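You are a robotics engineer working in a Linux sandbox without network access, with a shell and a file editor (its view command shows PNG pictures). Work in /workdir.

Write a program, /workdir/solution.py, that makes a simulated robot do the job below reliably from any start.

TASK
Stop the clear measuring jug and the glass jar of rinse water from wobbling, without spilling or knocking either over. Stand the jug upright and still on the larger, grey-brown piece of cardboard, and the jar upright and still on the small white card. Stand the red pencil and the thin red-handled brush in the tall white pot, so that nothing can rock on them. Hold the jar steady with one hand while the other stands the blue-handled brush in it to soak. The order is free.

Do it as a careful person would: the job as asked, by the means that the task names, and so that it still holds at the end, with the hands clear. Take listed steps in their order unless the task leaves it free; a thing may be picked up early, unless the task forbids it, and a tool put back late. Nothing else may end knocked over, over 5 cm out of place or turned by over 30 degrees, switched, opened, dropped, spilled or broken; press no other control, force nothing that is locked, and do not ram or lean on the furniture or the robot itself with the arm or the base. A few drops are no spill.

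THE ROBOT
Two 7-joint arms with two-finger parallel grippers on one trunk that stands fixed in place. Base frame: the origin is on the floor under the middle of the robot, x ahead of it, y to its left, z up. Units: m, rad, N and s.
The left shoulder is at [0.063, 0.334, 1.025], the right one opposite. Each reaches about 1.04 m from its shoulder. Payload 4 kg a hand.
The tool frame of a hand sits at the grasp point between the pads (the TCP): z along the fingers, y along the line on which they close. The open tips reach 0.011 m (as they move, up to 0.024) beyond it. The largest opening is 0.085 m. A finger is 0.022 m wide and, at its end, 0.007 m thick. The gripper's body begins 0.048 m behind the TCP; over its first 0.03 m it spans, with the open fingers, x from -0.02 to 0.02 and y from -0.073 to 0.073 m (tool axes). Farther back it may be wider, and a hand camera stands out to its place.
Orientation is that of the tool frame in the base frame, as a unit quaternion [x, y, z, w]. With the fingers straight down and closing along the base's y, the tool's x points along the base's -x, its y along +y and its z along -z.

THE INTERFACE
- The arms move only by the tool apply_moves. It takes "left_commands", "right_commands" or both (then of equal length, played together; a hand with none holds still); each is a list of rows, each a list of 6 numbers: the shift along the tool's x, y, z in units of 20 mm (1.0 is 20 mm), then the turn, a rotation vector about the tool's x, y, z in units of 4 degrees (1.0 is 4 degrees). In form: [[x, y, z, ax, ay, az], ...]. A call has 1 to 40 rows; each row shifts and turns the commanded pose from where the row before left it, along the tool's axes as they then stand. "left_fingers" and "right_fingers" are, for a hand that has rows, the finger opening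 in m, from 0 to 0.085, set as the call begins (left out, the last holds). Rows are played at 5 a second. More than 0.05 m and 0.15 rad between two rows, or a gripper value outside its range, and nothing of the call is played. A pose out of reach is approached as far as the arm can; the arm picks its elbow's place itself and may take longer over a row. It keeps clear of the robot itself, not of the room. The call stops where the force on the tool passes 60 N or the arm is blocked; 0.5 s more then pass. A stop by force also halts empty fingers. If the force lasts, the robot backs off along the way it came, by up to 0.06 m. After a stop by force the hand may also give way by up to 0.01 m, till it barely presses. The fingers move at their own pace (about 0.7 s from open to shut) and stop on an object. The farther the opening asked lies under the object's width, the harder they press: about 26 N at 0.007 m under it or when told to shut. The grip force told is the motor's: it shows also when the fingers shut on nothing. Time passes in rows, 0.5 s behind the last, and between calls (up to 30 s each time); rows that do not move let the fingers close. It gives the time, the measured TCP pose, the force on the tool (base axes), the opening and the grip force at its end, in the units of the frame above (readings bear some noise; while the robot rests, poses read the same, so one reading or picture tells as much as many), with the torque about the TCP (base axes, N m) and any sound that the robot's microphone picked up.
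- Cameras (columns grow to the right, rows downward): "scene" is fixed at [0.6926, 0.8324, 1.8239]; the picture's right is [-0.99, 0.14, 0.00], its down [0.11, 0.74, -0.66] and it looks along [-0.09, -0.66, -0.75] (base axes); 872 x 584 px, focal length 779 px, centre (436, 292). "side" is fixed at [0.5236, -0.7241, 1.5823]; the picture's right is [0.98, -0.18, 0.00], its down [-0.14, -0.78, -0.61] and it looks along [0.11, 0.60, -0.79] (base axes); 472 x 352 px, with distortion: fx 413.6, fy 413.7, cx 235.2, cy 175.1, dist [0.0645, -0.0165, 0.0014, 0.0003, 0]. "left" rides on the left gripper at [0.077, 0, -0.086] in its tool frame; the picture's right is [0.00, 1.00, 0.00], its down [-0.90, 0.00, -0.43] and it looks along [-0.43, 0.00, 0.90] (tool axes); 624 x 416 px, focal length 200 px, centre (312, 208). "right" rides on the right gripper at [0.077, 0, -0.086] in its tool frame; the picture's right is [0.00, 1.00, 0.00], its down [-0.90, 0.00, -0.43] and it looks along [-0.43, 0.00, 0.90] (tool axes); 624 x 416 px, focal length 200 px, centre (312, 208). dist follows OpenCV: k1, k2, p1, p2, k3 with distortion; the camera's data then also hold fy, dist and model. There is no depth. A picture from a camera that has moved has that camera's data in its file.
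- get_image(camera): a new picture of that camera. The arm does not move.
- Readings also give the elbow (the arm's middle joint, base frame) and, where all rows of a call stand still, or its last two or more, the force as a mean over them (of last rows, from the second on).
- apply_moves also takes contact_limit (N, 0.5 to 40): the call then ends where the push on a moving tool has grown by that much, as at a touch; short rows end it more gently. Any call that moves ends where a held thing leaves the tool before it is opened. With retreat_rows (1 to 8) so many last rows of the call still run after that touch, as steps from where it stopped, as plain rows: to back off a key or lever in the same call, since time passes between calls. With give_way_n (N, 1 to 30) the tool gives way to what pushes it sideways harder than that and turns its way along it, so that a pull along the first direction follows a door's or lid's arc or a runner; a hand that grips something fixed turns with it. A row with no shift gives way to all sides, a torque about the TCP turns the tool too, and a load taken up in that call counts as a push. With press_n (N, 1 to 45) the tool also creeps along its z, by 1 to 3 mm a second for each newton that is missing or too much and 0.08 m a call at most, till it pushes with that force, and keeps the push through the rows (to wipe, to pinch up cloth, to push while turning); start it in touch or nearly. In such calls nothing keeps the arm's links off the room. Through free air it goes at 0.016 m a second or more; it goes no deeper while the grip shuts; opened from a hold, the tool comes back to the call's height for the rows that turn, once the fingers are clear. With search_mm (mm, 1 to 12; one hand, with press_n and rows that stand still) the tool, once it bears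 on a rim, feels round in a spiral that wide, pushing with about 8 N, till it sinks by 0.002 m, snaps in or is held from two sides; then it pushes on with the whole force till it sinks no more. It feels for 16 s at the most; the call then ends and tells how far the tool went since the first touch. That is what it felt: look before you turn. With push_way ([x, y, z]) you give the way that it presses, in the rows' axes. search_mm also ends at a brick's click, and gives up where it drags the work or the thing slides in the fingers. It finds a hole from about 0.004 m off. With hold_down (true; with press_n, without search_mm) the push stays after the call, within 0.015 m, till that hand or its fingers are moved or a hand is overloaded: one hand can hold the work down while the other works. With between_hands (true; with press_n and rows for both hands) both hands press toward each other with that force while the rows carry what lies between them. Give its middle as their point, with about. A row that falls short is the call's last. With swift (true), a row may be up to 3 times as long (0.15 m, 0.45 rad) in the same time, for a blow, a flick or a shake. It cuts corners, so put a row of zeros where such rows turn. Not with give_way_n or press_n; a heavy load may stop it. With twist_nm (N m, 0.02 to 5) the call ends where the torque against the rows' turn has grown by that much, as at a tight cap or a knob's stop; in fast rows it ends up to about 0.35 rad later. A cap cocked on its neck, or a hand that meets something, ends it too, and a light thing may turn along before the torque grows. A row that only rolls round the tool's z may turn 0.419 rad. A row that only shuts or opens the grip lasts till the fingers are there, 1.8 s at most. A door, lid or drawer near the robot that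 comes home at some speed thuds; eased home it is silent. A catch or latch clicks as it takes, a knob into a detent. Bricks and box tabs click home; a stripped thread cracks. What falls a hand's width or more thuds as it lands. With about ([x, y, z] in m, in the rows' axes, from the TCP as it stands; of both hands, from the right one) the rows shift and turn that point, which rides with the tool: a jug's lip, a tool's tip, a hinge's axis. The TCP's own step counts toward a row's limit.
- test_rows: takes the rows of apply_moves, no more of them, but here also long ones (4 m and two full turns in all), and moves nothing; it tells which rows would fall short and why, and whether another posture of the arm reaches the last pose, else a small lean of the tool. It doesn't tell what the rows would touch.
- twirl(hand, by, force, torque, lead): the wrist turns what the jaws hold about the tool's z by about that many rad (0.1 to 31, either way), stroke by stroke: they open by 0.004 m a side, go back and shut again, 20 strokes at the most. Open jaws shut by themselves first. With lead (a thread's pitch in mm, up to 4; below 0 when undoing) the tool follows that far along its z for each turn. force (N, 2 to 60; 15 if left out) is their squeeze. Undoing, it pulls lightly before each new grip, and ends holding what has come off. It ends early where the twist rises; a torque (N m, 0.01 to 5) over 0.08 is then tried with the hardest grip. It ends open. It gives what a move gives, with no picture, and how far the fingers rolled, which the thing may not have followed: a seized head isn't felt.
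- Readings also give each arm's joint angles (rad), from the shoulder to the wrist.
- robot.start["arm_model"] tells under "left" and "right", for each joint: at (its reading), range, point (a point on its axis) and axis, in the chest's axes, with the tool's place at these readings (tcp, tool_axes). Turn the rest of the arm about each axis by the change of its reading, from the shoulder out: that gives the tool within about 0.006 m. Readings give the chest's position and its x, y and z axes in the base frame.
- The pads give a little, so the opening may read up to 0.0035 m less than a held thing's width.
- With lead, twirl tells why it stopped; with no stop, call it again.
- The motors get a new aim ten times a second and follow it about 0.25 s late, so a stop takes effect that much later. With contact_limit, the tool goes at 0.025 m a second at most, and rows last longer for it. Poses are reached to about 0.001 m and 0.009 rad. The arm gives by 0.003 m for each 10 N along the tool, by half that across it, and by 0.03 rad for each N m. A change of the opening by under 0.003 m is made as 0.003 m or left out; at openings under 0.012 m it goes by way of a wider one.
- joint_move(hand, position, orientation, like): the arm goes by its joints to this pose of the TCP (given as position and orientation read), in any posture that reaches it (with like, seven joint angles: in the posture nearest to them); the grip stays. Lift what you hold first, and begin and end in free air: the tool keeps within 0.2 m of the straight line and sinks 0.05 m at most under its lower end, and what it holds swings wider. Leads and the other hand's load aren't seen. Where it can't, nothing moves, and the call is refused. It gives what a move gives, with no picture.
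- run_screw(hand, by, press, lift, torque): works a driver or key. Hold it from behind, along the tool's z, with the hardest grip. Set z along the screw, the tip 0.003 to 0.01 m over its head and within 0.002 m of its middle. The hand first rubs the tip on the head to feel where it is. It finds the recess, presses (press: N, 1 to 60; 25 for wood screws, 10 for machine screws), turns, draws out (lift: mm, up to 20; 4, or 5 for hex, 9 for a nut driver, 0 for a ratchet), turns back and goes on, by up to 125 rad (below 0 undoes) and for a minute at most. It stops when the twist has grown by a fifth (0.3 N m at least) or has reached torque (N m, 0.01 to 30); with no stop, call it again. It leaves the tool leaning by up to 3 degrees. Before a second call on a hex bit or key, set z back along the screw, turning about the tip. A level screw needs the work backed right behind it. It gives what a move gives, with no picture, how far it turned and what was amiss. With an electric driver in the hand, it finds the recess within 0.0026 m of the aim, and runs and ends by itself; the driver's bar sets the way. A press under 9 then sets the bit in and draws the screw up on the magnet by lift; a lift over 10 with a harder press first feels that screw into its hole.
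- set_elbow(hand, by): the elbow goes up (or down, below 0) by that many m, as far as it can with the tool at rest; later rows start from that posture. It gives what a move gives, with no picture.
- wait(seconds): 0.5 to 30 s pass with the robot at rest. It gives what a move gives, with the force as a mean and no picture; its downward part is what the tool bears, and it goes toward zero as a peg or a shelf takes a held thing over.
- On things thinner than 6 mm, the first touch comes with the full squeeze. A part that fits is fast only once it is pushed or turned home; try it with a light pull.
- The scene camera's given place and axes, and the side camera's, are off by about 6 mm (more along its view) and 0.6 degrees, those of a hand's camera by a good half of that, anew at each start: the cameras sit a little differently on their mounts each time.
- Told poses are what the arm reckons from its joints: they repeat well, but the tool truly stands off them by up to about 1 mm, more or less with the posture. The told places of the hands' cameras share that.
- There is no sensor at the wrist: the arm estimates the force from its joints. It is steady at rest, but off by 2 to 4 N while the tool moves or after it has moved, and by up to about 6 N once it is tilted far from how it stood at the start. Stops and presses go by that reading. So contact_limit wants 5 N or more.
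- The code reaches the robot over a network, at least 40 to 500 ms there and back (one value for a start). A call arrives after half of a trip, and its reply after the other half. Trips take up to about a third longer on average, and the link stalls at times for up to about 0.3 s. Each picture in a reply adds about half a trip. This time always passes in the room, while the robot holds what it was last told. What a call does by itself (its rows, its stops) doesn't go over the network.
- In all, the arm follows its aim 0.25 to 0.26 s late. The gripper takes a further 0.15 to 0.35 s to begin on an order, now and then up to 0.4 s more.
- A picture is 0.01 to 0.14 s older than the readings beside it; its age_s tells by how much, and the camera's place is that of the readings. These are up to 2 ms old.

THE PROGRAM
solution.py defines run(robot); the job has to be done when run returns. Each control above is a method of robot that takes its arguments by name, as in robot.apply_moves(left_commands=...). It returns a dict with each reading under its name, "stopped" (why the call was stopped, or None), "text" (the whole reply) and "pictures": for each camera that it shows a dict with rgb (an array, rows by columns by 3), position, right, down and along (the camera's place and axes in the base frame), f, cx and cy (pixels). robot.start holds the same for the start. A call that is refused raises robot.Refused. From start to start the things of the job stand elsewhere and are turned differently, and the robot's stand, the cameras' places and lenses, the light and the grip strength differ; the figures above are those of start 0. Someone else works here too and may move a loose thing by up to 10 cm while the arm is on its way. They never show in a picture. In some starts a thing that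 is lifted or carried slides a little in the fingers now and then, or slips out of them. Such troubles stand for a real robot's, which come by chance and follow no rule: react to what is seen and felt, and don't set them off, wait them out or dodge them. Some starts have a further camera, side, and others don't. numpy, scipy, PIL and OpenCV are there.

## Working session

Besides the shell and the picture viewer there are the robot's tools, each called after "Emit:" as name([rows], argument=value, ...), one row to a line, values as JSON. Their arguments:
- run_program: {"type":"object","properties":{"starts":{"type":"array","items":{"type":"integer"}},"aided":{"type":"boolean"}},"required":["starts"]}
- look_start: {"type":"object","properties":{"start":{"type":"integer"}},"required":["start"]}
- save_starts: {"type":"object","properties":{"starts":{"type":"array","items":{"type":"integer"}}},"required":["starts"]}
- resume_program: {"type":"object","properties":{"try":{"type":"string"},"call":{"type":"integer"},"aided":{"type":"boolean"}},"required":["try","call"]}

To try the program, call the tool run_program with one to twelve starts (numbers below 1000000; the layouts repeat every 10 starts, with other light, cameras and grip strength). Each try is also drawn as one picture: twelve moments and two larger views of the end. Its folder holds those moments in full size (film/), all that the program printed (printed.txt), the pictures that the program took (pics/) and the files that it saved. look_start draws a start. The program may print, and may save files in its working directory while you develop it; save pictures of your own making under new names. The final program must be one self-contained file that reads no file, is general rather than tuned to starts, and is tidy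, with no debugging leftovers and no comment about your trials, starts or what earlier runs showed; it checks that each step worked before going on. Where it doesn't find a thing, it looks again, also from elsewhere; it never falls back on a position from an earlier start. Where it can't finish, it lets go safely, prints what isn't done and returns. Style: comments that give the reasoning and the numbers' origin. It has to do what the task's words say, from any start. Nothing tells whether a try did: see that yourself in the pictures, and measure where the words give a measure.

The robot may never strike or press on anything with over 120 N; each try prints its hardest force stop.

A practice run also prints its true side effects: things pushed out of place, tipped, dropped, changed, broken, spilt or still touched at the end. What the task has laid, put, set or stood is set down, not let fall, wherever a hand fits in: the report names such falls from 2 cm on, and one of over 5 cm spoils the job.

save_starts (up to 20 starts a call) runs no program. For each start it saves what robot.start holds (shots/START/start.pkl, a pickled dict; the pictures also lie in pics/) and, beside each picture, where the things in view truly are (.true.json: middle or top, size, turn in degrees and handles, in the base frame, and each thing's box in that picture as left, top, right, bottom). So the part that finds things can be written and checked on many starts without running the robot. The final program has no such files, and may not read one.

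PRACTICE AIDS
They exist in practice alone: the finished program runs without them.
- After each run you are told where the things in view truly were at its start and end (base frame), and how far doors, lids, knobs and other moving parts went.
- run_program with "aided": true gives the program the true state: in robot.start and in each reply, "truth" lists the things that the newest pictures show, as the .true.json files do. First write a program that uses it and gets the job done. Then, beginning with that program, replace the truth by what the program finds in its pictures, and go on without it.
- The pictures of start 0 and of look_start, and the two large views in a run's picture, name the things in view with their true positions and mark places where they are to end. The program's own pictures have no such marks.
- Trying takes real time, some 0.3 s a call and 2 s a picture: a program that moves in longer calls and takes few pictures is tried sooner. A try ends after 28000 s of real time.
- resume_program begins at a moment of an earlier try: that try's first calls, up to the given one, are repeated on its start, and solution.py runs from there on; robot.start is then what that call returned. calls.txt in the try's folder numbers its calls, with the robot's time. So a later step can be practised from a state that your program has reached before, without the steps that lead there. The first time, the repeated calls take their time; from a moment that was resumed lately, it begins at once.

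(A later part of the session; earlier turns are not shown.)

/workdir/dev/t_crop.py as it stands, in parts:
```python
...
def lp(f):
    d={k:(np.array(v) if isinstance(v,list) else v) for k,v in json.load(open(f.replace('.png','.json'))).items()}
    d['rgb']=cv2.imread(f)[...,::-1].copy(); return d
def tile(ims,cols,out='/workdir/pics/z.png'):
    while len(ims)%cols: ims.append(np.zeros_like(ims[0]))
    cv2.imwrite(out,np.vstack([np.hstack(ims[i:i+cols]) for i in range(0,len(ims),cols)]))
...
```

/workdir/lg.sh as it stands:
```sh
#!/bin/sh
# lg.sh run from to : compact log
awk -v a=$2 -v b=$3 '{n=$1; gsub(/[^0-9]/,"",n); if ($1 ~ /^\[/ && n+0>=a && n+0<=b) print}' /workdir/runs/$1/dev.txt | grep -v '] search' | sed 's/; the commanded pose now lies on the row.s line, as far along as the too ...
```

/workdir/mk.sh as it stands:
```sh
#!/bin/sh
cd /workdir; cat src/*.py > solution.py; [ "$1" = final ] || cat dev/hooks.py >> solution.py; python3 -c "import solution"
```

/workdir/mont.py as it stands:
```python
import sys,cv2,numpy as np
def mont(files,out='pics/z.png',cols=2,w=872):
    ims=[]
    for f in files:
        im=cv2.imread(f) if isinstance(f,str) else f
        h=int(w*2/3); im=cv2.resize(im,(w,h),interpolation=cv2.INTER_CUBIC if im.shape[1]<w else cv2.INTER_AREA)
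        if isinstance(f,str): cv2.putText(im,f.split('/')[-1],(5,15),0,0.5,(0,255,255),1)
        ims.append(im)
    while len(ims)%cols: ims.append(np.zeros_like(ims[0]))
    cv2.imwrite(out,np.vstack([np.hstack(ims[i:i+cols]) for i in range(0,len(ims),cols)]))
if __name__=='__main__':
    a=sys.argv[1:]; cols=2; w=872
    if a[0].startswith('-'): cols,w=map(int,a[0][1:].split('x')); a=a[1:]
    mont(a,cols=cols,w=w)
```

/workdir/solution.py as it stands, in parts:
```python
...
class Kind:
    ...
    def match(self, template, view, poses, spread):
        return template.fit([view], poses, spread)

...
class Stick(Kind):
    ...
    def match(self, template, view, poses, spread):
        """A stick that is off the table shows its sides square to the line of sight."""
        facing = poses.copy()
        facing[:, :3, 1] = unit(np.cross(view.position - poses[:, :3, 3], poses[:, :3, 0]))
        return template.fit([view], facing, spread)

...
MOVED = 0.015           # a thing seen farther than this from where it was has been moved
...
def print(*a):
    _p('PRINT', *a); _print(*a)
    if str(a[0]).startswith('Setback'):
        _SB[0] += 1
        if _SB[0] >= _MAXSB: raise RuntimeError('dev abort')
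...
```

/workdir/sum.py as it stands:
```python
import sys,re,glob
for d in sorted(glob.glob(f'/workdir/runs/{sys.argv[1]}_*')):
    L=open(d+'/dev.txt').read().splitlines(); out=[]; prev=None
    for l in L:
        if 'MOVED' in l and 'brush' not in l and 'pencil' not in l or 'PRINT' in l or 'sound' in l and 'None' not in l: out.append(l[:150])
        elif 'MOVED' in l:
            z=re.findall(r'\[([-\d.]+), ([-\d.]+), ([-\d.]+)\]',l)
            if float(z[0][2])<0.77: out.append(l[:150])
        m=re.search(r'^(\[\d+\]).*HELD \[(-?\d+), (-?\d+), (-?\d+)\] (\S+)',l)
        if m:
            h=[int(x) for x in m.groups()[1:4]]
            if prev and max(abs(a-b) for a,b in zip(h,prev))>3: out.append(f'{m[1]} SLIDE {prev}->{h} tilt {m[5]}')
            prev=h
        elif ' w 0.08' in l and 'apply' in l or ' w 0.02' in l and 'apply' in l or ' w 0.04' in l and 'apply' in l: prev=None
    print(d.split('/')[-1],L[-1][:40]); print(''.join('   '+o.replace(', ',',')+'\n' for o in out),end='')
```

```bash
cd /workdir; for d in runs/*; do [ -f $d/dev.txt ] && grep -H -B2 "left the tool" $d/dev.txt | grep -v PRINT | sed 's/; the commanded.*measured one//' | cut -c1-190 | grep "left the tool"; done; grep -h "" runs/014_*/printed.txt | cut -c1-150; python3 sum.py '01[0-7]' | grep SLIDE | cut -c1-120 | head -40
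```

```text
runs/010_start16/dev.txt:[103] apply l t=265  550,-57,829 F 0,1,0 w 0.0 stopped in row 7 (left hand): the held thing left the tool HELD [-55, -3, 75] 0 0.75
runs/011_start22/dev.txt:[77] apply r t=208  589,-234,840 F -1,0,-0 w 0.0 stopped in row 9 (right hand): the held thing left the tool HELD [-45, 0, 87] 0 0.75
runs/011_start22/dev.txt:[110] joint l t=298  444,-173,851 F -0,0,-1 w 0.0 q 7,8,-3,14,1,7,6 stopped (left hand): the held thing left the tool HELD [-87, 0, 77] 18 0.749
runs/011_start23/dev.txt:[112] apply l t=329  554,-5,838 F -0,-1,1 w 0.0 stopped in row 9 (left hand): the held thing left the tool HELD [-55, 2, 84] 36 0.748
runs/011_start23/dev.txt:[186] joint l t=542  645,-287,1113 F 1,0,2 w 0.0 q 3,8,-7,12,-1,0,7 stopped (left hand): the held thing left the tool heard=thud HELD [-274, 70, 287] 36 0.748
runs/015_start101/dev.txt:[114] apply l t=277  504,-108,840 F -1,1,-1 w 0.0 stopped in row 9 (left hand): the held thing left the tool HELD [-51, 4, 86] 36 0.748
runs/016_start46/dev.txt:[90] apply r t=224  689,-232,836 F -0,-1,1 w 0.0 stopped in row 8 (right hand): the held thing left the tool HELD [-45, 1, 83] 0 0.75
runs/016_start46/dev.txt:[198] apply r t=518  687,-233,839 F -1,2,-1 w 0.0 stopped in row 9 (right hand): the held thing left the tool HELD [-42, 1, 87] 0 0.75
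runs/016_start48/dev.txt:[97] apply r t=227  641,-232,836 F 0,-0,-0 w 0.0 stopped in row 8 (right hand): the held thing left the tool HELD [-49, -2, 83] 0 0.75
runs/017_start57/dev.txt:[167] apply l t=433  570,57,824 F -1,1,-0 w 0.0 stopped in row 7 (left hand): the held thing left the tool HELD [-21, 1, 70] 0 0.749
runs/017_start59/dev.txt:[218] apply r t=536  503,-95,824 F -2,1,-2 w 0.0 stopped in row 7 (right hand): the held thing left the tool HELD [-44, 0, 72] 0 0.75
Setback: the left arm refuses its way: it found no way there; nothing moved.
Setback: the left hand has missed the pencil.
Setback: the left hand has been stopped (stopped in row 7 (left hand): the held thing left the tool; the commanded pose is now the measured one).
Setback: the left hand has been stopped (stopped in row 9 (left hand): the held thing left the tool; the commanded pose is now the measured one).
Setback: the left arm has been stopped (stopped (left hand): the held thing left the tool; the commanded pose is now the measured one).
Setback: the left hand has missed the pencil.
Setback: the pot is not seen as it was left.
Not done: the thin brush is not seen standing in the pot.
Setback: the left hand has missed the blue brush.
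Setback: the jar slides through the fingers.
Setback: the left hand has been stopped (stopped in row 7 (left hand): the held thing left the tool; the commanded pose is now the measured one).
Setback: the jar slides through the fingers.
   [110] SLIDE [-57,0,21]->[-87,0,77] tilt 18
   [58] SLIDE [-11,0,9]->[-18,-1,12] tilt 7
   [186] SLIDE [-57,0,21]->[-274,70,287] tilt 36Traceback (most recent call last):
  File "/workdir/sum.py", line 3, in <module>
    L=open(d+'/dev.txt').read().splitlines(); out=[]; prev=None
      ~~~~^^^^^^^^^^^^^^
FileNotFoundError: [Errno 2] No such file or directory: '/workdir/runs/012_start24/dev.txt'
```

View /workdir/runs/017_start59/film.png

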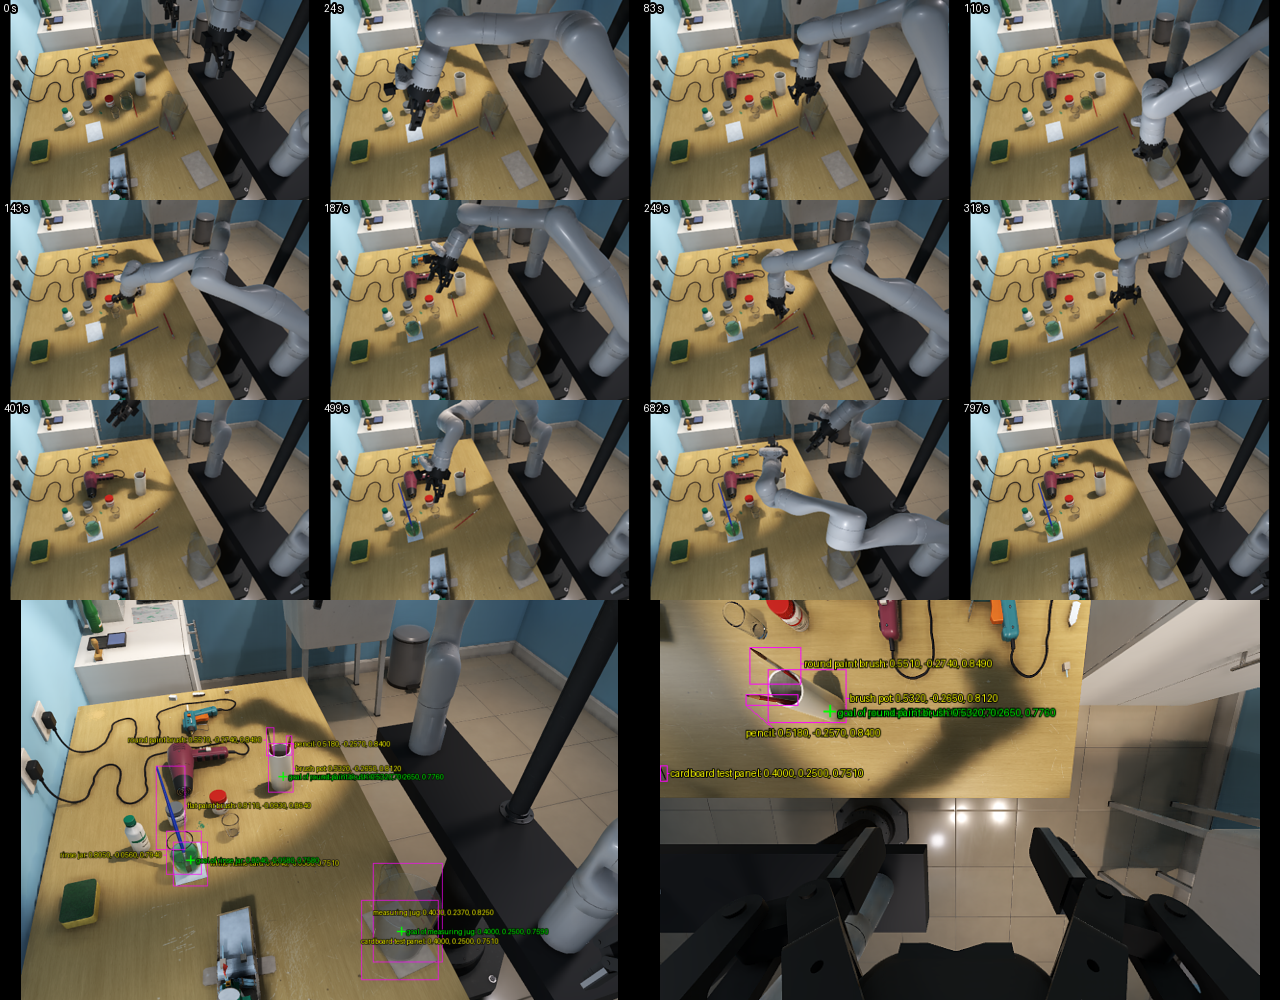

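```bash
cd /workdir; ./lg.sh 017_start59 20 105 170 | grep -v "view\|spot" | tail -75
```

```text
[58] best_pose jar [21] 0.65 [0.0,-0.02,1.0] z 0.78 err [1.1,0.7] tilt 0
[58] choose left 378 0.3s (0.57,'az',-35,'pitch',60,[0.4,1.1,-0.5,0.9,0.0,0.8,0.8])
[59] apply l t=150  619,-150,836 F -0,1,-3 w 0.0636  HELD [-9,1,12] 0 0.779
[60] best_pose jar [22] 0.64 [0.01,-0.04,1.0] z 0.78 err [1.7,2.3] tilt 0
[61] apply l t=152  611,-120,837 F 0,0,-3 w 0.0636  HELD [-9,0,11] 0 0.78
[62] best_pose jar [23] 0.65 [0.01,-0.02,1.0] z 0.78 err [1.7,1.6] tilt 0
[63] apply l t=154  603,-89,837 F -1,0,-3 w 0.0636  HELD [-9,0,12] 0 0.78
[64] best_pose jar [24] 0.65 [0.01,-0.03,1.0] z 0.78 err [1.5,1.5] tilt 0
[65] apply l t=156  594,-58,836 F -0,0,-3 w 0.0636  HELD [-8,1,12] 0 0.779
[66] best_pose jar [25] 0.67 [0.01,-0.03,1.0] z 0.779 err [1.3,1.7] tilt 0
[67] apply l t=158  630,-58,837 F -0,0,-3 w 0.0636  HELD [-8,0,12] 0 0.78
[68] best_pose jar [26] 0.68 [0.01,-0.03,1.0] z 0.779 err [0.4,2.7] tilt 0
[69] apply l t=160  666,-58,837 F -0,1,-2 w 0.0636  HELD [-8,0,12] 1 0.78
[70] best_pose jar [27] 0.66 [0.02,-0.04,1.0] z 0.781 err [-0.2,3.1] tilt 1
[71] apply l t=162  700,-58,836 F -1,1,-3 w 0.0636  HELD [-9,0,12] 0 0.779
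[72] best_pose jar [28] 0.69 [0.02,-0.03,1.0] z 0.779 err [-0.6,2.5] tilt 0
[73] apply l t=164  736,-57,836 F -1,1,-4 w 0.0636  HELD [-9,1,12] 0 0.78
[74] best_pose jar [29] 0.70 [0.04,-0.04,1.0] z 0.781 err [-1.0,2.6] tilt 0
[75] apply l t=166  772,-58,837 F -0,0,-2 w 0.0636  HELD [-9,0,11] 0 0.78
[76] best_pose jar [30] 0.71 [0.02,-0.02,1.0] z 0.78 err [-0.1,2.1] tilt 0
[77] apply l t=168  806,-57,838 F -1,1,-3 w 0.0636  HELD [-9,0,12] 1 0.78
[78] best_pose jar [31] 0.69 [0.02,-0.02,1.0] z 0.78 err [0.3,2.3] tilt 0
[79] apply l t=174 lim 807,-57,808 F -1,1,0 w 0.0636 TOUCH HELD [-9,0,11] 0 0.751
[80] apply l t=176  807,-57,808 F -1,0,0 w 0.085 
[81] apply l t=178  781,-39,925 F -0,1,-0 w 0.085 
[82] apply l t=180  781,-39,924 F -0,0,-1 w 0.085 
[82] choose left 96 0.0s (0.04,'az',-30,'pitch',55,[0.4,0.6,-0.1,1.4,0.1,0.5,0.0])
[83] joint l t=182  684,13,986 F 0,1,0 w 0.085 q 4,6,-1,14,1,5,0 
[84] choose left 96 0.0s (1.53,'az',15,'pitch',55,[0.9,0.9,0.4,0.8,0.2,1.1,-1.1])
[85] joint l t=187  671,-94,986 F 0,0,-0 w 0.085 q 10,9,4,8,2,11,-11 
[87] joint l t=191  632,372,1088 F -0,-1,-2 w 0.085 q 3,5,4,12,0,12,-1 
[88] joint l t=194  360,560,1140 F 1,-1,-1 w 0.085 q -3,-0,5,16,-2,14,8 
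[88] choose left 18 0.1s (1.4,'az',0,'pitch',14,[1.1,1.0,-0.4,1.0,-1.4,-1.4,1.2])
[88] choose right 96 0.1s (0.13,'az',75,'pitch',50,[-0.9,0.5,-0.5,1.4,-0.5,1.5,1.9])
[88] choose left 18 0.1s (0.8,'az',-105,'pitch',0,[0.0,1.3,-1.1,1.1,-0.7,0.8,1.9])
[88] choose right 96 0.1s (0.15,'az',-30,'pitch',50,[0.6,0.0,-0.4,2.0,0.8,1.2,-1.8])
[88] choose left 18 0.1s (0.82,'az',-90,'pitch',0,[0.5,0.9,-0.1,1.5,1.2,-1.2,-0.7])
[88] choose right 96 0.0s (0.13,'az',30,'pitch',50,[0.3,-0.3,0.6,2.2,-0.5,0.8,1.2])
[88] choose left 18 0.1s (0.79,'az',-45,'pitch',0,[0.4,1.0,-1.0,1.9,-0.2,-1.2,0.9])
[88] choose right 96 0.0s (0.09,'az',30,'pitch',50,[0.3,-0.3,0.6,2.2,-0.5,0.8,1.2])
[88] choose left 18 0.1s (0.82,'az',-30,'pitch',0,[1.0,0.8,-0.3,1.8,-0.7,-1.2,0.5])
[88] choose right 96 0.0s (0.11,'az',45,'pitch',50,[-0.4,-0.0,0.3,2.0,-0.8,1.2,1.8])
[88] choose right 18 0.0s (1.09,'az',45,'pitch',0,[-0.9,0.6,-0.4,2.4,1.4,-1.3,-0.1])
[88] choose left 96 0.0s (0.06,'az',-60,'pitch',50,[0.4,0.3,-0.5,1.6,0.0,0.5,0.2])
[88] choose right 18 0.1s (0.76,'az',75,'pitch',0,[-1.3,1.6,-1.6,1.8,0.0,0.8,1.5])
[88] choose left 96 0.0s (0.12,'az',-30,'pitch',50,[1.0,0.4,-0.2,1.5,0.7,0.8,-1.1])
[88] choose right 18 0.1s (0.78,'az',90,'pitch',0,[-1.1,1.4,-1.4,1.5,-0.3,1.2,1.8])
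[88] choose left 96 0.0s (0.15,'az',-30,'pitch',50,[1.0,0.4,-0.2,1.5,0.7,0.8,-1.1])
[88] choose right 18 0.1s (1.03,'az',-90,'pitch',0,[1.1,1.3,1.1,1.2,0.4,1.7,-1.8])
[88] choose left 96 0.0s (0.15,'az',-30,'pitch',50,[1.0,0.4,-0.2,1.5,0.7,0.8,-1.1])
[88] choose right 18 0.1s (0.82,'az',-45,'pitch',0,[1.1,0.7,0.3,2.1,-1.7,-1.4,0.4])
[88] choose left 96 0.0s (0.14,'az',-105,'pitch',50,[0.2,0.9,-0.6,0.7,-0.2,1.4,1.2])
[88] choose right 18 0.0s (1.12,'az',-30,'pitch',0,[0.7,0.6,-0.3,2.3,-1.4,-1.7,0.2])
[88] choose left 96 0.0s (0.1,'az',-105,'pitch',50,[0.2,0.9,-0.6,0.7,-0.2,1.4,1.2])
[88] choose left 21 0.0s (2.59,'az',-90,'pitch',90,[0.7,1.1,0.1,0.6,-0.1,1.4,0.9])
[88] choose right 21 0.0s (2.2,'az',90,'pitch',90,[0.1,0.8,-0.4,1.4,0.3,1.0,1.0])
[89] joint r t=199  592,-163,899 F -0,-0,0 w 0.085 q 1,7,-4,13,3,12,11 
[90] joint r t=200  591,-163,839 F -1,0,-0 w 0.085 q 1,8,-4,14,3,10,10 
[92] apply r t=203  591,-163,839 F -1,1,0 w 0.0261 
[93] apply r t=206 lim 591,-166,785 F -0,1,0 w 0.0261 
[94] apply r t=209 lim 592,-166,774 F 0,-1,2 w 0.0261 TOUCH
[95] apply r t=210  592,-166,775 F 0,-0,0 w 0.0261 
[96] apply r t=213  592,-166,775 F 0,-0,0 w 0.0059 
[97] apply r t=215  591,-165,840 F -2,-1,0 w 0.0059  HELD [-19,0,22] 0 0.815
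[97] choose right 160 0.1s (0.58,'az',30,'pitch',90,[0.3,1.0,-0.4,1.0,0.4,1.3,-0.1])
[98] joint r t=220  716,-361,1146 F 1,0,0 w 0.0059 q -0,5,-2,9,3,12,3  HELD [-18,0,23] 28 1.086
[99] joint r t=222  635,-48,845 F 0,0,1 w 0.0059 q 3,10,-4,10,4,12,-1  HELD [-18,0,22] 0 0.82
[100] apply r t=224  635,-48,795 F 0,-0,1 w 0.0059  HELD [-19,0,23] 0 0.769
[101] apply r t=228 lim 635,-48,775 F -0,-0,1 w 0.0059 TOUCH HELD [-18,0,22] 0 0.75
[102] apply r t=231  634,-48,774 F -0,0,0 w 0.0261 
[103] apply r t=233  635,-48,895 F -2,0,-0 w 0.0261 
[104] apply r t=236  635,-47,895 F -1,0,0 w 0.085 
[105] joint r t=239  360,-560,1140 F -1,0,-0 w 0.085 q -5,0,4,16,-2,14,8 
[105] choose left 21 0.0s (0.15,'az',-150,'pitch',90,[0.5,1.1,-0.4,0.8,0.4,1.3,1.8])
[105] choose right 21 0.0s (0.21,'az',-150,'pitch',90,[1.0,1.1,1.3,1.3,2.1,-1.4,0.7])
```

```bash
cd /workdir; cat > dev/moved.py <<'EOF'
import re,glob,numpy as np,collections
for f in sorted(glob.glob('/workdir/runs/*/dev.txt')):
    for l in open(f):
        m=re.match(r'\[(\d+)\] MOVED (.*?) \[(.*?)\] \[(.*?)\]',l)
        if m:
            a,b=(np.array(eval(m[i])) for i in (3,4))
            if np.linalg.norm((a-b)[:2])>.03 and abs(a[2]-b[2])<.012 and (a[2]<.76 or 'brush' not in m[2].replace('brush pot','') and 'pencil' not in m[2]): print(f.split('/')[-2],m[1],m[2],a,b)
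EOF
python3 dev/moved.py; ./mk.sh final; python3 - <<'EOF'
import ast,re
s=open('/workdir/solution.py').read(); t=ast.parse(s)
names=set()
for n in ast.walk(t):
    if isinstance(n,(ast.FunctionDef,ast.ClassDef)): names.add(n.name)
    if isinstance(n,ast.Name) and isinstance(n.ctx,ast.Store): names.add(n.id)
    if isinstance(n,ast.Attribute) and isinstance(n.ctx,ast.Store): names.add(n.attr)
    if isinstance(n,ast.alias): names.add(n.asname or n.name)
    if isinstance(n,ast.arg): names.add(n.arg)
print([n for n in names if len(re.findall(r'\b'+n+r'\b',s))<2])
print(len(s.splitlines()), max(map(len,s.splitlines())), 'hooks' in s, 'open(' in s, 'truth' in s)
EOF
```

```text
010_start12 75 round paint brush [ 0.589 -0.184  0.753] [ 0.647 -0.133  0.753]
010_start14 134 flat paint brush [0.623 0.379 0.754] [0.551 0.362 0.754]
010_start15 26 measuring jug [ 0.489 -0.065  0.829] [ 0.44  -0.047  0.822]
010_start17 98 pencil [ 0.45  -0.05   0.754] [ 0.528 -0.102  0.754]
013_start32 25 measuring jug [ 0.439 -0.015  0.829] [ 0.387 -0.053  0.822]
013_start39 95 round paint brush [ 0.619 -0.057  0.753] [ 0.595 -0.114  0.753]
016_start43 131 pencil [0.551 0.05  0.754] [0.493 0.072 0.754]
017_start50 26 measuring jug [ 0.539 -0.015  0.829] [0.487 0.004 0.822]
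017_start57 163 flat paint brush [0.547 0.133 0.754] [0.571 0.081 0.754]
017_start59 109 round paint brush [ 0.619 -0.058  0.753] [ 0.541 -0.07   0.753]
['__dict__']
1581 120 False False False
```

Emit:
run_program(starts=[110,111,112,113,114,115,116,117,118,119], aided=false)

```text
start 110: the program ran to its end; ended at 845 s after 333 calls; force stops 0; side effects: none; picture: runs/018_start110/film.png
truly, at the start (base frame, m): measuring jug middle [0.539, -0.015, 0.829], turned -90.0 degrees; cardboard test panel middle [0.509, 0.177, 0.751], turned -164.0 degrees; rinse jar middle [0.725, -0.18, 0.792], turned -90.0 degrees; white name card middle [0.822, -0.031, 0.751], turned 148.0 degrees; pencil middle [0.55, 0.0, 0.754], turned -90.0 degrees; brush pot middle [0.546, -0.443, 0.812], turned 65.0 degrees; round paint brush middle [0.69, -0.184, 0.753], turned -90.0 degrees; flat paint brush middle [0.678, 0.214, 0.754], turned -81.0 degrees
truly, at the end (base frame, m): measuring jug middle [0.51, 0.163, 0.825], turned -90.0 degrees; cardboard test panel middle [0.509, 0.177, 0.751], turned -164.0 degrees; rinse jar middle [0.823, -0.031, 0.794], turned -84.0 degrees; white name card middle [0.822, -0.031, 0.751], turned 148.0 degrees; pencil middle [0.54, -0.453, 0.841], turned -180.0 degrees; brush pot middle [0.546, -0.443, 0.812], turned 65.0 degrees; round paint brush middle [0.555, -0.426, 0.848], turned 57.0 degrees; flat paint brush middle [0.823, 0.007, 0.863], turned -91.0 degrees
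truly, parts that move: gun turret turns from 0 (shut) to 70 (open) degrees: -0 at the start, -0 to -0 on the way, -0 at the end; dryer switch slides from 0 (shut) to 22 (open) mm: -0 at the start, -0 to -0 on the way, -0 at the end; glue gun trigger slides from 0 (shut) to 11 (open) mm: -0 at the start, -0 to -0 on the way, -0 at the end; glue gun switch slides from 0 (shut) to 12 (open) mm: 0 at the start, 0 to 0 on the way, 0 at the end; hot glue stick in the gun slides from 0 (shut) to 46 (open) mm: 0 at the start, 0 to 0 on the way, 0 at the end; top desk drawer slides from 0 (shut) to 360 (open) mm: 0 at the start, 0 to 0 on the way, 0 at the end
Setback: the jar slides through the fingers.
Setback: the left hand has been stopped (stopped in row 9 (left hand): the held thing left the tool; the commanded pose is now the measured one).
Setback: the left hand has missed the blue brush.

start 111: the program ran to its end; ended at 783 s after 304 calls; force stops 0; side effects: none; picture: runs/018_start111/film.png
truly, at the start (base frame, m): measuring jug middle [0.489, -0.065, 0.829], turned -90.0 degrees; cardboard test panel middle [0.429, 0.111, 0.751], turned 175.0 degrees; rinse jar middle [0.675, -0.23, 0.792], turned -90.0 degrees; white name card middle [0.729, -0.044, 0.751], turned 4.0 degrees; pencil middle [0.5, -0.05, 0.754], turned -90.0 degrees; brush pot middle [0.444, -0.339, 0.812], turned 29.0 degrees; round paint brush middle [0.64, -0.234, 0.753], turned -90.0 degrees; flat paint brush middle [0.586, 0.23, 0.754], turned 101.0 degrees
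truly, at the end (base frame, m): measuring jug middle [0.431, 0.097, 0.825], turned -89.0 degrees; cardboard test panel middle [0.429, 0.111, 0.751], turned 175.0 degrees; rinse jar middle [0.73, -0.042, 0.794], turned -85.0 degrees; white name card middle [0.729, -0.044, 0.751], turned 4.0 degrees; pencil middle [0.444, -0.354, 0.839], turned -117.0 degrees; brush pot middle [0.444, -0.339, 0.812], turned 29.0 degrees; round paint brush middle [0.448, -0.321, 0.847], turned 74.0 degrees; flat paint brush middle [0.767, -0.038, 0.865], turned -170.0 degrees
truly, parts that move: gun turret turns from 0 (shut) to 70 (open) degrees: -0 at the start, -0 to -0 on the way, -0 at the end; dryer switch slides from 0 (shut) to 22 (open) mm: -0 at the start, -0 to -0 on the way, -0 at the end; glue gun trigger slides from 0 (shut) to 11 (open) mm: -0 at the start, -0 to -0 on the way, -0 at the end; top desk drawer slides from 0 (shut) to 360 (open) mm: 0 at the start, 0 to 0 on the way, 0 at the end
Setback: the right hand has missed the thin brush.
Setback: the left arm has been stopped (stopped (left hand): the held thing left the tool; the commanded pose is now the measured one).

start 112: the program ran to its end; ended at 589 s after 235 calls; force stops 0; side effects: none; picture: runs/018_start112/film.png
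truly, at the start (base frame, m): measuring jug middle [0.439, -0.015, 0.829], turned -90.0 degrees; cardboard test panel middle [0.433, 0.36, 0.751], turned -112.0 degrees; rinse jar middle [0.625, -0.18, 0.792], turned -90.0 degrees; white name card middle [0.845, 0.018, 0.751], turned -146.0 degrees; pencil middle [0.45, 0.0, 0.754], turned -90.0 degrees; brush pot middle [0.483, -0.443, 0.812], turned 75.0 degrees; round paint brush middle [0.59, -0.184, 0.753], turned -90.0 degrees; flat paint brush middle [0.623, 0.095, 0.754], turned -90.0 degrees; red paint pot cap middle [0.71, -0.215, 0.798], turned -90.0 degrees; empty shot glass middle [0.69, -0.125, 0.775], turned -90.0 degrees; red paint pot middle [0.71, -0.215, 0.775], turned -90.0 degrees
truly, at the end (base frame, m): measuring jug middle [0.434, 0.346, 0.825], turned -89.0 degrees; cardboard test panel middle [0.433, 0.36, 0.751], turned -112.0 degrees; rinse jar middle [0.845, 0.017, 0.794], turned -90.0 degrees; white name card middle [0.845, 0.018, 0.751], turned -146.0 degrees; pencil middle [0.475, -0.428, 0.84], turned 153.0 degrees; brush pot middle [0.483, -0.443, 0.812], turned 75.0 degrees; round paint brush middle [0.473, -0.458, 0.847], turned -125.0 degrees; flat paint brush middle [0.882, 0.024, 0.864], turned -171.0 degrees
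truly, parts that move: gun turret turns from 0 (shut) to 70 (open) degrees: -0 at the start, -0 to -0 on the way, -0 at the end; dryer switch slides from 0 (shut) to 22 (open) mm: -0 at the start, -0 to -0 on the way, -0 at the end; glue gun trigger slides from 0 (shut) to 11 (open) mm: -0 at the start, -0 to -0 on the way, -0 at the end; glue gun switch slides from 0 (shut) to 12 (open) mm: 0 at the start, 0 to 0 on the way, 0 at the end; top desk drawer slides from 0 (shut) to 360 (open) mm: 0 at the start, 0 to 0 on the way, 0 at the end; hot glue stick in the gun slides from 0 (shut) to 46 (open) mm: 0 at the start, 0 to 0 on the way, 0 at the end

start 113: the program ran to its end; ended at 829 s after 322 calls; force stops 0; side effects: none; picture: runs/018_start113/film.png
truly, at the start (base frame, m): measuring jug middle [0.539, 0.035, 0.829], turned -90.0 degrees; cardboard test panel middle [0.528, 0.265, 0.751], turned 23.0 degrees; rinse jar middle [0.725, -0.13, 0.792], turned -90.0 degrees; white name card middle [0.953, 0.044, 0.751], turned -6.0 degrees; pencil middle [0.55, 0.05, 0.754], turned -90.0 degrees; brush pot middle [0.502, -0.258, 0.812], turned -68.0 degrees; round paint brush middle [0.69, -0.134, 0.753], turned -90.0 degrees; flat paint brush middle [0.71, 0.236, 0.754], turned 83.0 degrees
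truly, at the end (base frame, m): measuring jug middle [0.528, 0.251, 0.825], turned -92.0 degrees; cardboard test panel middle [0.528, 0.265, 0.751], turned 23.0 degrees; rinse jar middle [0.955, 0.042, 0.794], turned -91.0 degrees; white name card middle [0.953, 0.044, 0.751], turned -6.0 degrees; pencil middle [0.51, -0.247, 0.841], turned 105.0 degrees; brush pot middle [0.502, -0.258, 0.812], turned -68.0 degrees; round paint brush middle [0.506, -0.24, 0.848], turned 75.0 degrees; flat paint brush middle [0.992, 0.05, 0.863], turned -168.0 degrees
truly, parts that move: gun turret turns from 0 (shut) to 70 (open) degrees: -0 at the start, -0 to -0 on the way, -0 at the end; dryer switch slides from 0 (shut) to 22 (open) mm: -0 at the start, -0 to -0 on the way, -0 at the end; glue gun trigger slides from 0 (shut) to 11 (open) mm: -0 at the start, -0 to -0 on the way, -0 at the end; glue gun switch slides from 0 (shut) to 12 (open) mm: 0 at the start, 0 to 0 on the way, 0 at the end; hot glue stick in the gun slides from 0 (shut) to 46 (open) mm: 0 at the start, 0 to 0 on the way, 0 at the end; top desk drawer slides from 0 (shut) to 360 (open) mm: 0 at the start, 0 to 0 on the way, 0 at the end
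Setback: the right hand has been stopped (stopped in row 9 (right hand): the held thing left the tool; the commanded pose is now the measured one).
Setback: the left hand has missed the pencil.
Setback: the left hand has been stopped (stopped in row 6 (left hand): the held thing left the tool; the commanded pose is now the measured one).

start 114: the program ran to its end; ended at 556 s after 223 calls; force stops 0; side effects: none; picture: runs/018_start114/film.png
truly, at the start (base frame, m): measuring jug middle [0.489, -0.015, 0.829], turned -90.0 degrees; cardboard test panel middle [0.443, 0.335, 0.751], turned 18.0 degrees; rinse jar middle [0.675, -0.18, 0.792], turned -90.0 degrees; white name card middle [0.895, -0.022, 0.751], turned -100.0 degrees; pencil middle [0.5, 0.0, 0.754], turned -90.0 degrees; brush pot middle [0.424, -0.29, 0.812], turned -86.0 degrees; round paint brush middle [0.64, -0.184, 0.753], turned -90.0 degrees; flat paint brush middle [0.624, 0.378, 0.754], turned 97.0 degrees
truly, at the end (base frame, m): measuring jug middle [0.444, 0.32, 0.825], turned -89.0 degrees; cardboard test panel middle [0.443, 0.335, 0.751], turned 18.0 degrees; rinse jar middle [0.895, -0.024, 0.794], turned -91.0 degrees; white name card middle [0.895, -0.022, 0.751], turned -99.0 degrees; pencil middle [0.436, -0.297, 0.841], turned 71.0 degrees; brush pot middle [0.424, -0.29, 0.812], turned -86.0 degrees; round paint brush middle [0.414, -0.275, 0.848], turned 123.0 degrees; flat paint brush middle [0.933, -0.018, 0.863], turned -174.0 degrees
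truly, parts that move: gun turret turns from 0 (shut) to 70 (open) degrees: -0 at the start, -0 to -0 on the way, -0 at the end; dryer switch slides from 0 (shut) to 22 (open) mm: -0 at the start, -0 to -0 on the way, -0 at the end; glue gun switch slides from 0 (shut) to 12 (open) mm: 0 at the start, 0 to 0 on the way, 0 at the end; glue gun trigger slides from 0 (shut) to 11 (open) mm: -0 at the start, -0 to -0 on the way, -0 at the end; top desk drawer slides from 0 (shut) to 360 (open) mm: 0 at the start, 0 to 0 on the way, 0 at the end

start 115: the program ran to its end; ended at 1029 s after 355 calls; force stops 0; side effects: none; picture: runs/018_start115/film.png
truly, at the start (base frame, m): measuring jug middle [0.489, -0.065, 0.829], turned -90.0 degrees; cardboard test panel middle [0.494, 0.315, 0.751], turned 65.0 degrees; rinse jar middle [0.675, -0.23, 0.792], turned -90.0 degrees; white name card middle [0.633, -0.067, 0.751], turned -171.0 degrees; pencil middle [0.5, -0.05, 0.754], turned -90.0 degrees; brush pot middle [0.458, -0.448, 0.812], turned 139.0 degrees; round paint brush middle [0.64, -0.234, 0.753], turned -90.0 degrees; flat paint brush middle [0.65, 0.114, 0.754], turned 100.0 degrees; red flag middle [0.784, 0.262, 0.938], turned -96.0 degrees; shot glass of paint middle [0.679, 0.324, 0.775], turned -90.0 degrees
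truly, at the end (base frame, m): measuring jug middle [0.494, 0.301, 0.825], turned -90.0 degrees; cardboard test panel middle [0.494, 0.315, 0.751], turned 65.0 degrees; rinse jar middle [0.634, -0.066, 0.794], turned -90.0 degrees; white name card middle [0.633, -0.067, 0.751], turned -171.0 degrees; pencil middle [0.474, -0.452, 0.84], turned -8.0 degrees; brush pot middle [0.458, -0.448, 0.812], turned 139.0 degrees; round paint brush middle [0.466, -0.432, 0.847], turned 31.0 degrees; flat paint brush middle [0.665, -0.046, 0.864], turned -150.0 degrees
truly, parts that move: gun turret turns from 0 (shut) to 70 (open) degrees: -0 at the start, -0 to -0 on the way, -0 at the end; dryer switch slides from 0 (shut) to 22 (open) mm: -0 at the start, -0 to -0 on the way, -0 at the end; glue gun trigger slides from 0 (shut) to 11 (open) mm: -0 at the start, -0 to -0 on the way, -0 at the end; top desk drawer slides from 0 (shut) to 360 (open) mm: 0 at the start, 0 to 0 on the way, 0 at the end; glue gun switch slides from 0 (shut) to 12 (open) mm: 0 at the start, 0 to 0 on the way, 0 at the end
Setback: the right hand has been stopped (stopped in row 8 (right hand): the held thing left the tool; the commanded pose is now the measured one).
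Setback: the left hand has missed the blue brush.
Setback: the left arm has been stopped (stopped (left hand): the held thing left the tool; the commanded pose is now the measured one).

start 116: the program ran to its end; ended at 566 s after 216 calls; force stops 0; side effects: none; picture: runs/018_start116/film.png
truly, at the start (base frame, m): measuring jug middle [0.539, -0.015, 0.829], turned -90.0 degrees; cardboard test panel middle [0.501, 0.202, 0.751], turned 167.0 degrees; rinse jar middle [0.725, -0.18, 0.792], turned -90.0 degrees; white name card middle [0.78, -0.026, 0.751], turned -171.0 degrees; pencil middle [0.55, 0.0, 0.754], turned -90.0 degrees; brush pot middle [0.646, -0.369, 0.812], turned -23.0 degrees; round paint brush middle [0.69, -0.184, 0.753], turned -90.0 degrees; flat paint brush middle [0.645, 0.312, 0.754], turned 95.0 degrees
truly, at the end (base frame, m): measuring jug middle [0.504, 0.19, 0.825], turned -90.0 degrees; cardboard test panel middle [0.501, 0.202, 0.751], turned 168.0 degrees; rinse jar middle [0.782, -0.027, 0.794], turned -91.0 degrees; white name card middle [0.78, -0.026, 0.751], turned -171.0 degrees; pencil middle [0.653, -0.376, 0.841], turned -145.0 degrees; brush pot middle [0.646, -0.369, 0.812], turned -23.0 degrees; round paint brush middle [0.649, -0.351, 0.847], turned 77.0 degrees; flat paint brush middle [0.783, 0.011, 0.863], turned -92.0 degrees
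truly, parts that move: gun turret turns from 0 (shut) to 70 (open) degrees: -0 at the start, -0 to -0 on the way, -0 at the end; dryer switch slides from 0 (shut) to 22 (open) mm: -0 at the start, -0 to -0 on the way, -0 at the end; glue gun trigger slides from 0 (shut) to 11 (open) mm: -0 at the start, -0 to -0 on the way, -0 at the end; hot glue stick in the gun slides from 0 (shut) to 46 (open) mm: 0 at the start, 0 to 0 on the way, 0 at the end; glue gun switch slides from 0 (shut) to 12 (open) mm: 0 at the start, 0 to 0 on the way, 0 at the end

start 117: the program ran to its end; ended at 629 s after 233 calls; force stops 0; side effects: none; picture: runs/018_start117/film.png
truly, at the start (base frame, m): measuring jug middle [0.439, -0.065, 0.829], turned -90.0 degrees; cardboard test panel middle [0.409, 0.115, 0.751], turned -172.0 degrees; rinse jar middle [0.625, -0.23, 0.792], turned -90.0 degrees; white name card middle [0.762, -0.024, 0.751], turned 175.0 degrees; pencil middle [0.45, -0.05, 0.754], turned -90.0 degrees; brush pot middle [0.474, -0.358, 0.812], turned -99.0 degrees; round paint brush middle [0.59, -0.234, 0.753], turned -90.0 degrees; flat paint brush middle [0.547, 0.133, 0.754], turned 106.0 degrees; red flag middle [0.734, 0.262, 0.938], turned -96.0 degrees; red paint pot cap middle [0.71, -0.265, 0.798], turned -90.0 degrees; dryer switch middle [0.715, -0.466, 0.8], slid to -0.0 (shut 0.0, open 0.022); red paint pot middle [0.71, -0.265, 0.775], turned -90.0 degrees; shot glass of paint middle [0.629, 0.324, 0.775], turned -90.0 degrees
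truly, at the end (base frame, m): measuring jug middle [0.41, 0.102, 0.825], turned -93.0 degrees; cardboard test panel middle [0.409, 0.115, 0.751], turned -172.0 degrees; rinse jar middle [0.762, -0.026, 0.794], turned -93.0 degrees; white name card middle [0.762, -0.024, 0.751], turned 175.0 degrees; pencil middle [0.466, -0.373, 0.84], turned -147.0 degrees; brush pot middle [0.474, -0.358, 0.812], turned -99.0 degrees; round paint brush middle [0.484, -0.343, 0.847], turned 54.0 degrees; flat paint brush middle [0.798, -0.03, 0.865], turned -178.0 degrees
truly, parts that move: dryer switch slides from 0 (shut) to 22 (open) mm: -0 at the start, -0 to -0 on the way, -0 at the end; gun turret turns from 0 (shut) to 70 (open) degrees: -0 at the start, -0 to -0 on the way, -0 at the end; glue gun trigger slides from 0 (shut) to 11 (open) mm: -0 at the start, -0 to -0 on the way, -0 at the end; glue gun switch slides from 0 (shut) to 12 (open) mm: 0 at the start, 0 to 0 on the way, 0 at the end; hot glue stick in the gun slides from 0 (shut) to 46 (open) mm: 0 at the start, 0 to 0 on the way, 0 at the end

start 118: the program ran to its end; ended at 866 s after 344 calls; force stops 0; side effects: none; picture: runs/018_start118/film.png
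truly, at the start (base frame, m): measuring jug middle [0.489, -0.015, 0.829], turned -90.0 degrees; cardboard test panel middle [0.419, 0.207, 0.751], turned 76.0 degrees; rinse jar middle [0.675, -0.18, 0.792], turned -90.0 degrees; white name card middle [0.845, -0.044, 0.751], turned 129.0 degrees; pencil middle [0.5, 0.0, 0.754], turned -90.0 degrees; brush pot middle [0.41, -0.37, 0.812], turned 34.0 degrees; round paint brush middle [0.64, -0.184, 0.753], turned -90.0 degrees; flat paint brush middle [0.636, 0.117, 0.754], turned 103.0 degrees
truly, at the end (base frame, m): measuring jug middle [0.42, 0.193, 0.825], turned -90.0 degrees; cardboard test panel middle [0.419, 0.207, 0.751], turned 76.0 degrees; rinse jar middle [0.844, -0.045, 0.794], turned -91.0 degrees; white name card middle [0.845, -0.044, 0.751], turned 129.0 degrees; pencil middle [0.41, -0.386, 0.84], turned -121.0 degrees; brush pot middle [0.41, -0.37, 0.812], turned 34.0 degrees; round paint brush middle [0.403, -0.353, 0.848], turned 111.0 degrees; flat paint brush middle [0.821, -0.075, 0.868], turned 69.0 degrees
truly, parts that move: dryer switch slides from 0 (shut) to 22 (open) mm: -0 at the start, -0 to -0 on the way, -0 at the end; gun turret turns from 0 (shut) to 70 (open) degrees: -0 at the start, -0 to -0 on the way, -0 at the end; glue gun switch slides from 0 (shut) to 12 (open) mm: 0 at the start, 0 to 0 on the way, 0 at the end; glue gun trigger slides from 0 (shut) to 11 (open) mm: -0 at the start, -0 to -0 on the way, -0 at the end; top desk drawer slides from 0 (shut) to 360 (open) mm: 0 at the start, 0 to 0 on the way, 0 at the end
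Setback: the left arm has been stopped (stopped (left hand): the held thing left the tool; the commanded pose is now the measured one).
Setback: the left hand has been stopped (stopped in row 8 (left hand): the held thing left the tool; the commanded pose is now the measured one).

start 119: the program ran to its end; ended at 756 s after 302 calls; force stops 0; side effects: none; picture: runs/018_start119/film.png
truly, at the start (base frame, m): measuring jug middle [0.439, -0.015, 0.829], turned -90.0 degrees; cardboard test panel middle [0.4, 0.25, 0.751], turned 98.0 degrees; rinse jar middle [0.625, -0.18, 0.792], turned -90.0 degrees; white name card middle [0.804, -0.058, 0.751], turned -86.0 degrees; pencil middle [0.45, 0.0, 0.754], turned -90.0 degrees; brush pot middle [0.532, -0.265, 0.812], turned -99.0 degrees; round paint brush middle [0.59, -0.184, 0.753], turned -90.0 degrees; flat paint brush middle [0.626, 0.033, 0.754], turned 16.0 degrees; red paint pot cap middle [0.71, -0.215, 0.798], turned -90.0 degrees
truly, at the end (base frame, m): measuring jug middle [0.398, 0.234, 0.825], turned -93.0 degrees; cardboard test panel middle [0.4, 0.25, 0.751], turned 98.0 degrees; rinse jar middle [0.807, -0.062, 0.794], turned -46.0 degrees; white name card middle [0.804, -0.058, 0.751], turned -86.0 degrees; pencil middle [0.523, -0.264, 0.836], turned 160.0 degrees; brush pot middle [0.532, -0.265, 0.812], turned -100.0 degrees; round paint brush middle [0.54, -0.277, 0.843], turned -102.0 degrees; flat paint brush middle [0.843, -0.071, 0.864], turned 165.0 degrees
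truly, parts that move: gun turret turns from 0 (shut) to 70 (open) degrees: -0 at the start, -0 to -0 on the way, -0 at the end; dryer switch slides from 0 (shut) to 22 (open) mm: -0 at the start, -0 to -0 on the way, -0 at the end; glue gun switch slides from 0 (shut) to 12 (open) mm: 0 at the start, 0 to 0 on the way, 0 at the end; glue gun trigger slides from 0 (shut) to 11 (open) mm: -0 at the start, -0 to -0 on the way, -0 at the end
Setback: the right hand has been stopped (stopped in row 7 (right hand): the held thing left the tool; the commanded pose is now the measured one).
Setback: the right hand has missed the blue brush.
```

View /workdir/runs/018_start118/film.png

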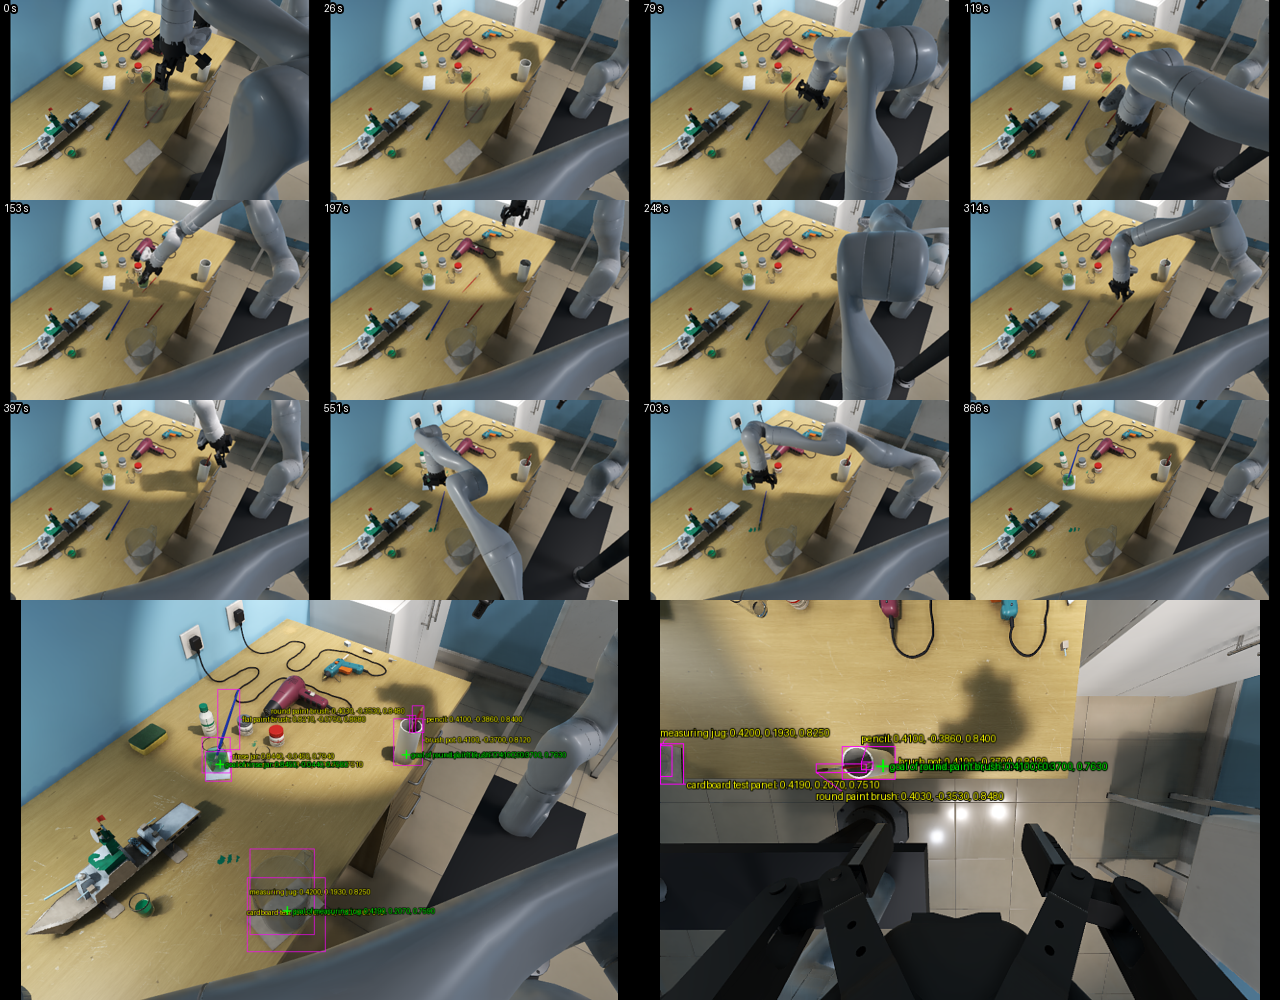

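```bash
cd /workdir; ls runs/018_start118 runs/018_start118/film; ls runs/018_start118/pics | tail -12; grep -n "left the tool" -B3 -A2 runs/018_start118/calls.txt | cut -c1-220; tail -5 runs/018_start118/calls.txt | cut -c1-200
```

```text
runs/018_start118:
calls.txt
film
film.png
pics
printed.txt
solution.py

runs/018_start118/film:
00_0s.png
01_26s.png
02_79s.png
03_119s.png
04_153s.png
05_197s.png
06_248s.png
07_314s.png
08_397s.png
09_551s.png
10_703s.png
11_866s.png
365_left.json
365_left.png
368_left.json
368_left.png
375_right.json
375_right.png
380_right.json
380_right.png
386_right.json
386_right.png
389_right.json
389_right.png
339 857.4 s joint_move
340 860.3 s joint_move
341 860.4 s get_image
342 863.5 s joint_move
343 865.8 s joint_move
```

```bash
cd /workdir/dev; cat > t_end.py <<'EOF'
# close crops of the last pictures: jug, pot, jar
from t_crop import *
import re
def ends(run):
    P=sorted(glob.glob(f'/workdir/runs/{run}/pics/*.png'),key=lambda f:int(f.split('/')[-1].split('_')[0]))
    return [p for p in P if 'left' in p or 'right' in p]
ims=[]
for run in sys.argv[1:]:
    for f in ends(run)[-4:]:
        pic=lp(f); im=pic['rgb'][...,::-1]
        im=cv2.resize(im[90:270,222:402],(240,240),interpolation=cv2.INTER_CUBIC).copy()
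        cv2.putText(im,run[9:]+' '+f.split('/')[-1][:5],(4,14),0,.5,(0,0,255),1); ims.append(im)
tile(ims,8)
EOF
python3 t_end.py 018_start11{0,1,2,3,4,5,6,7,8,9}; python3 - <<'EOF'
import cv2,numpy as np
fs=['08_397s','09_551s','10_703s','11_866s']
ims=[cv2.imread(f'/workdir/runs/018_start118/film/{f}.png') for f in fs]; print(ims[0].shape)
cv2.imwrite('/workdir/pics/y.png',np.hstack([cv2.resize(i[120:460,200:440],None,fx=1.4,fy=1.4) for i in ims]))
EOF
```

```text
(400, 640, 3)
```

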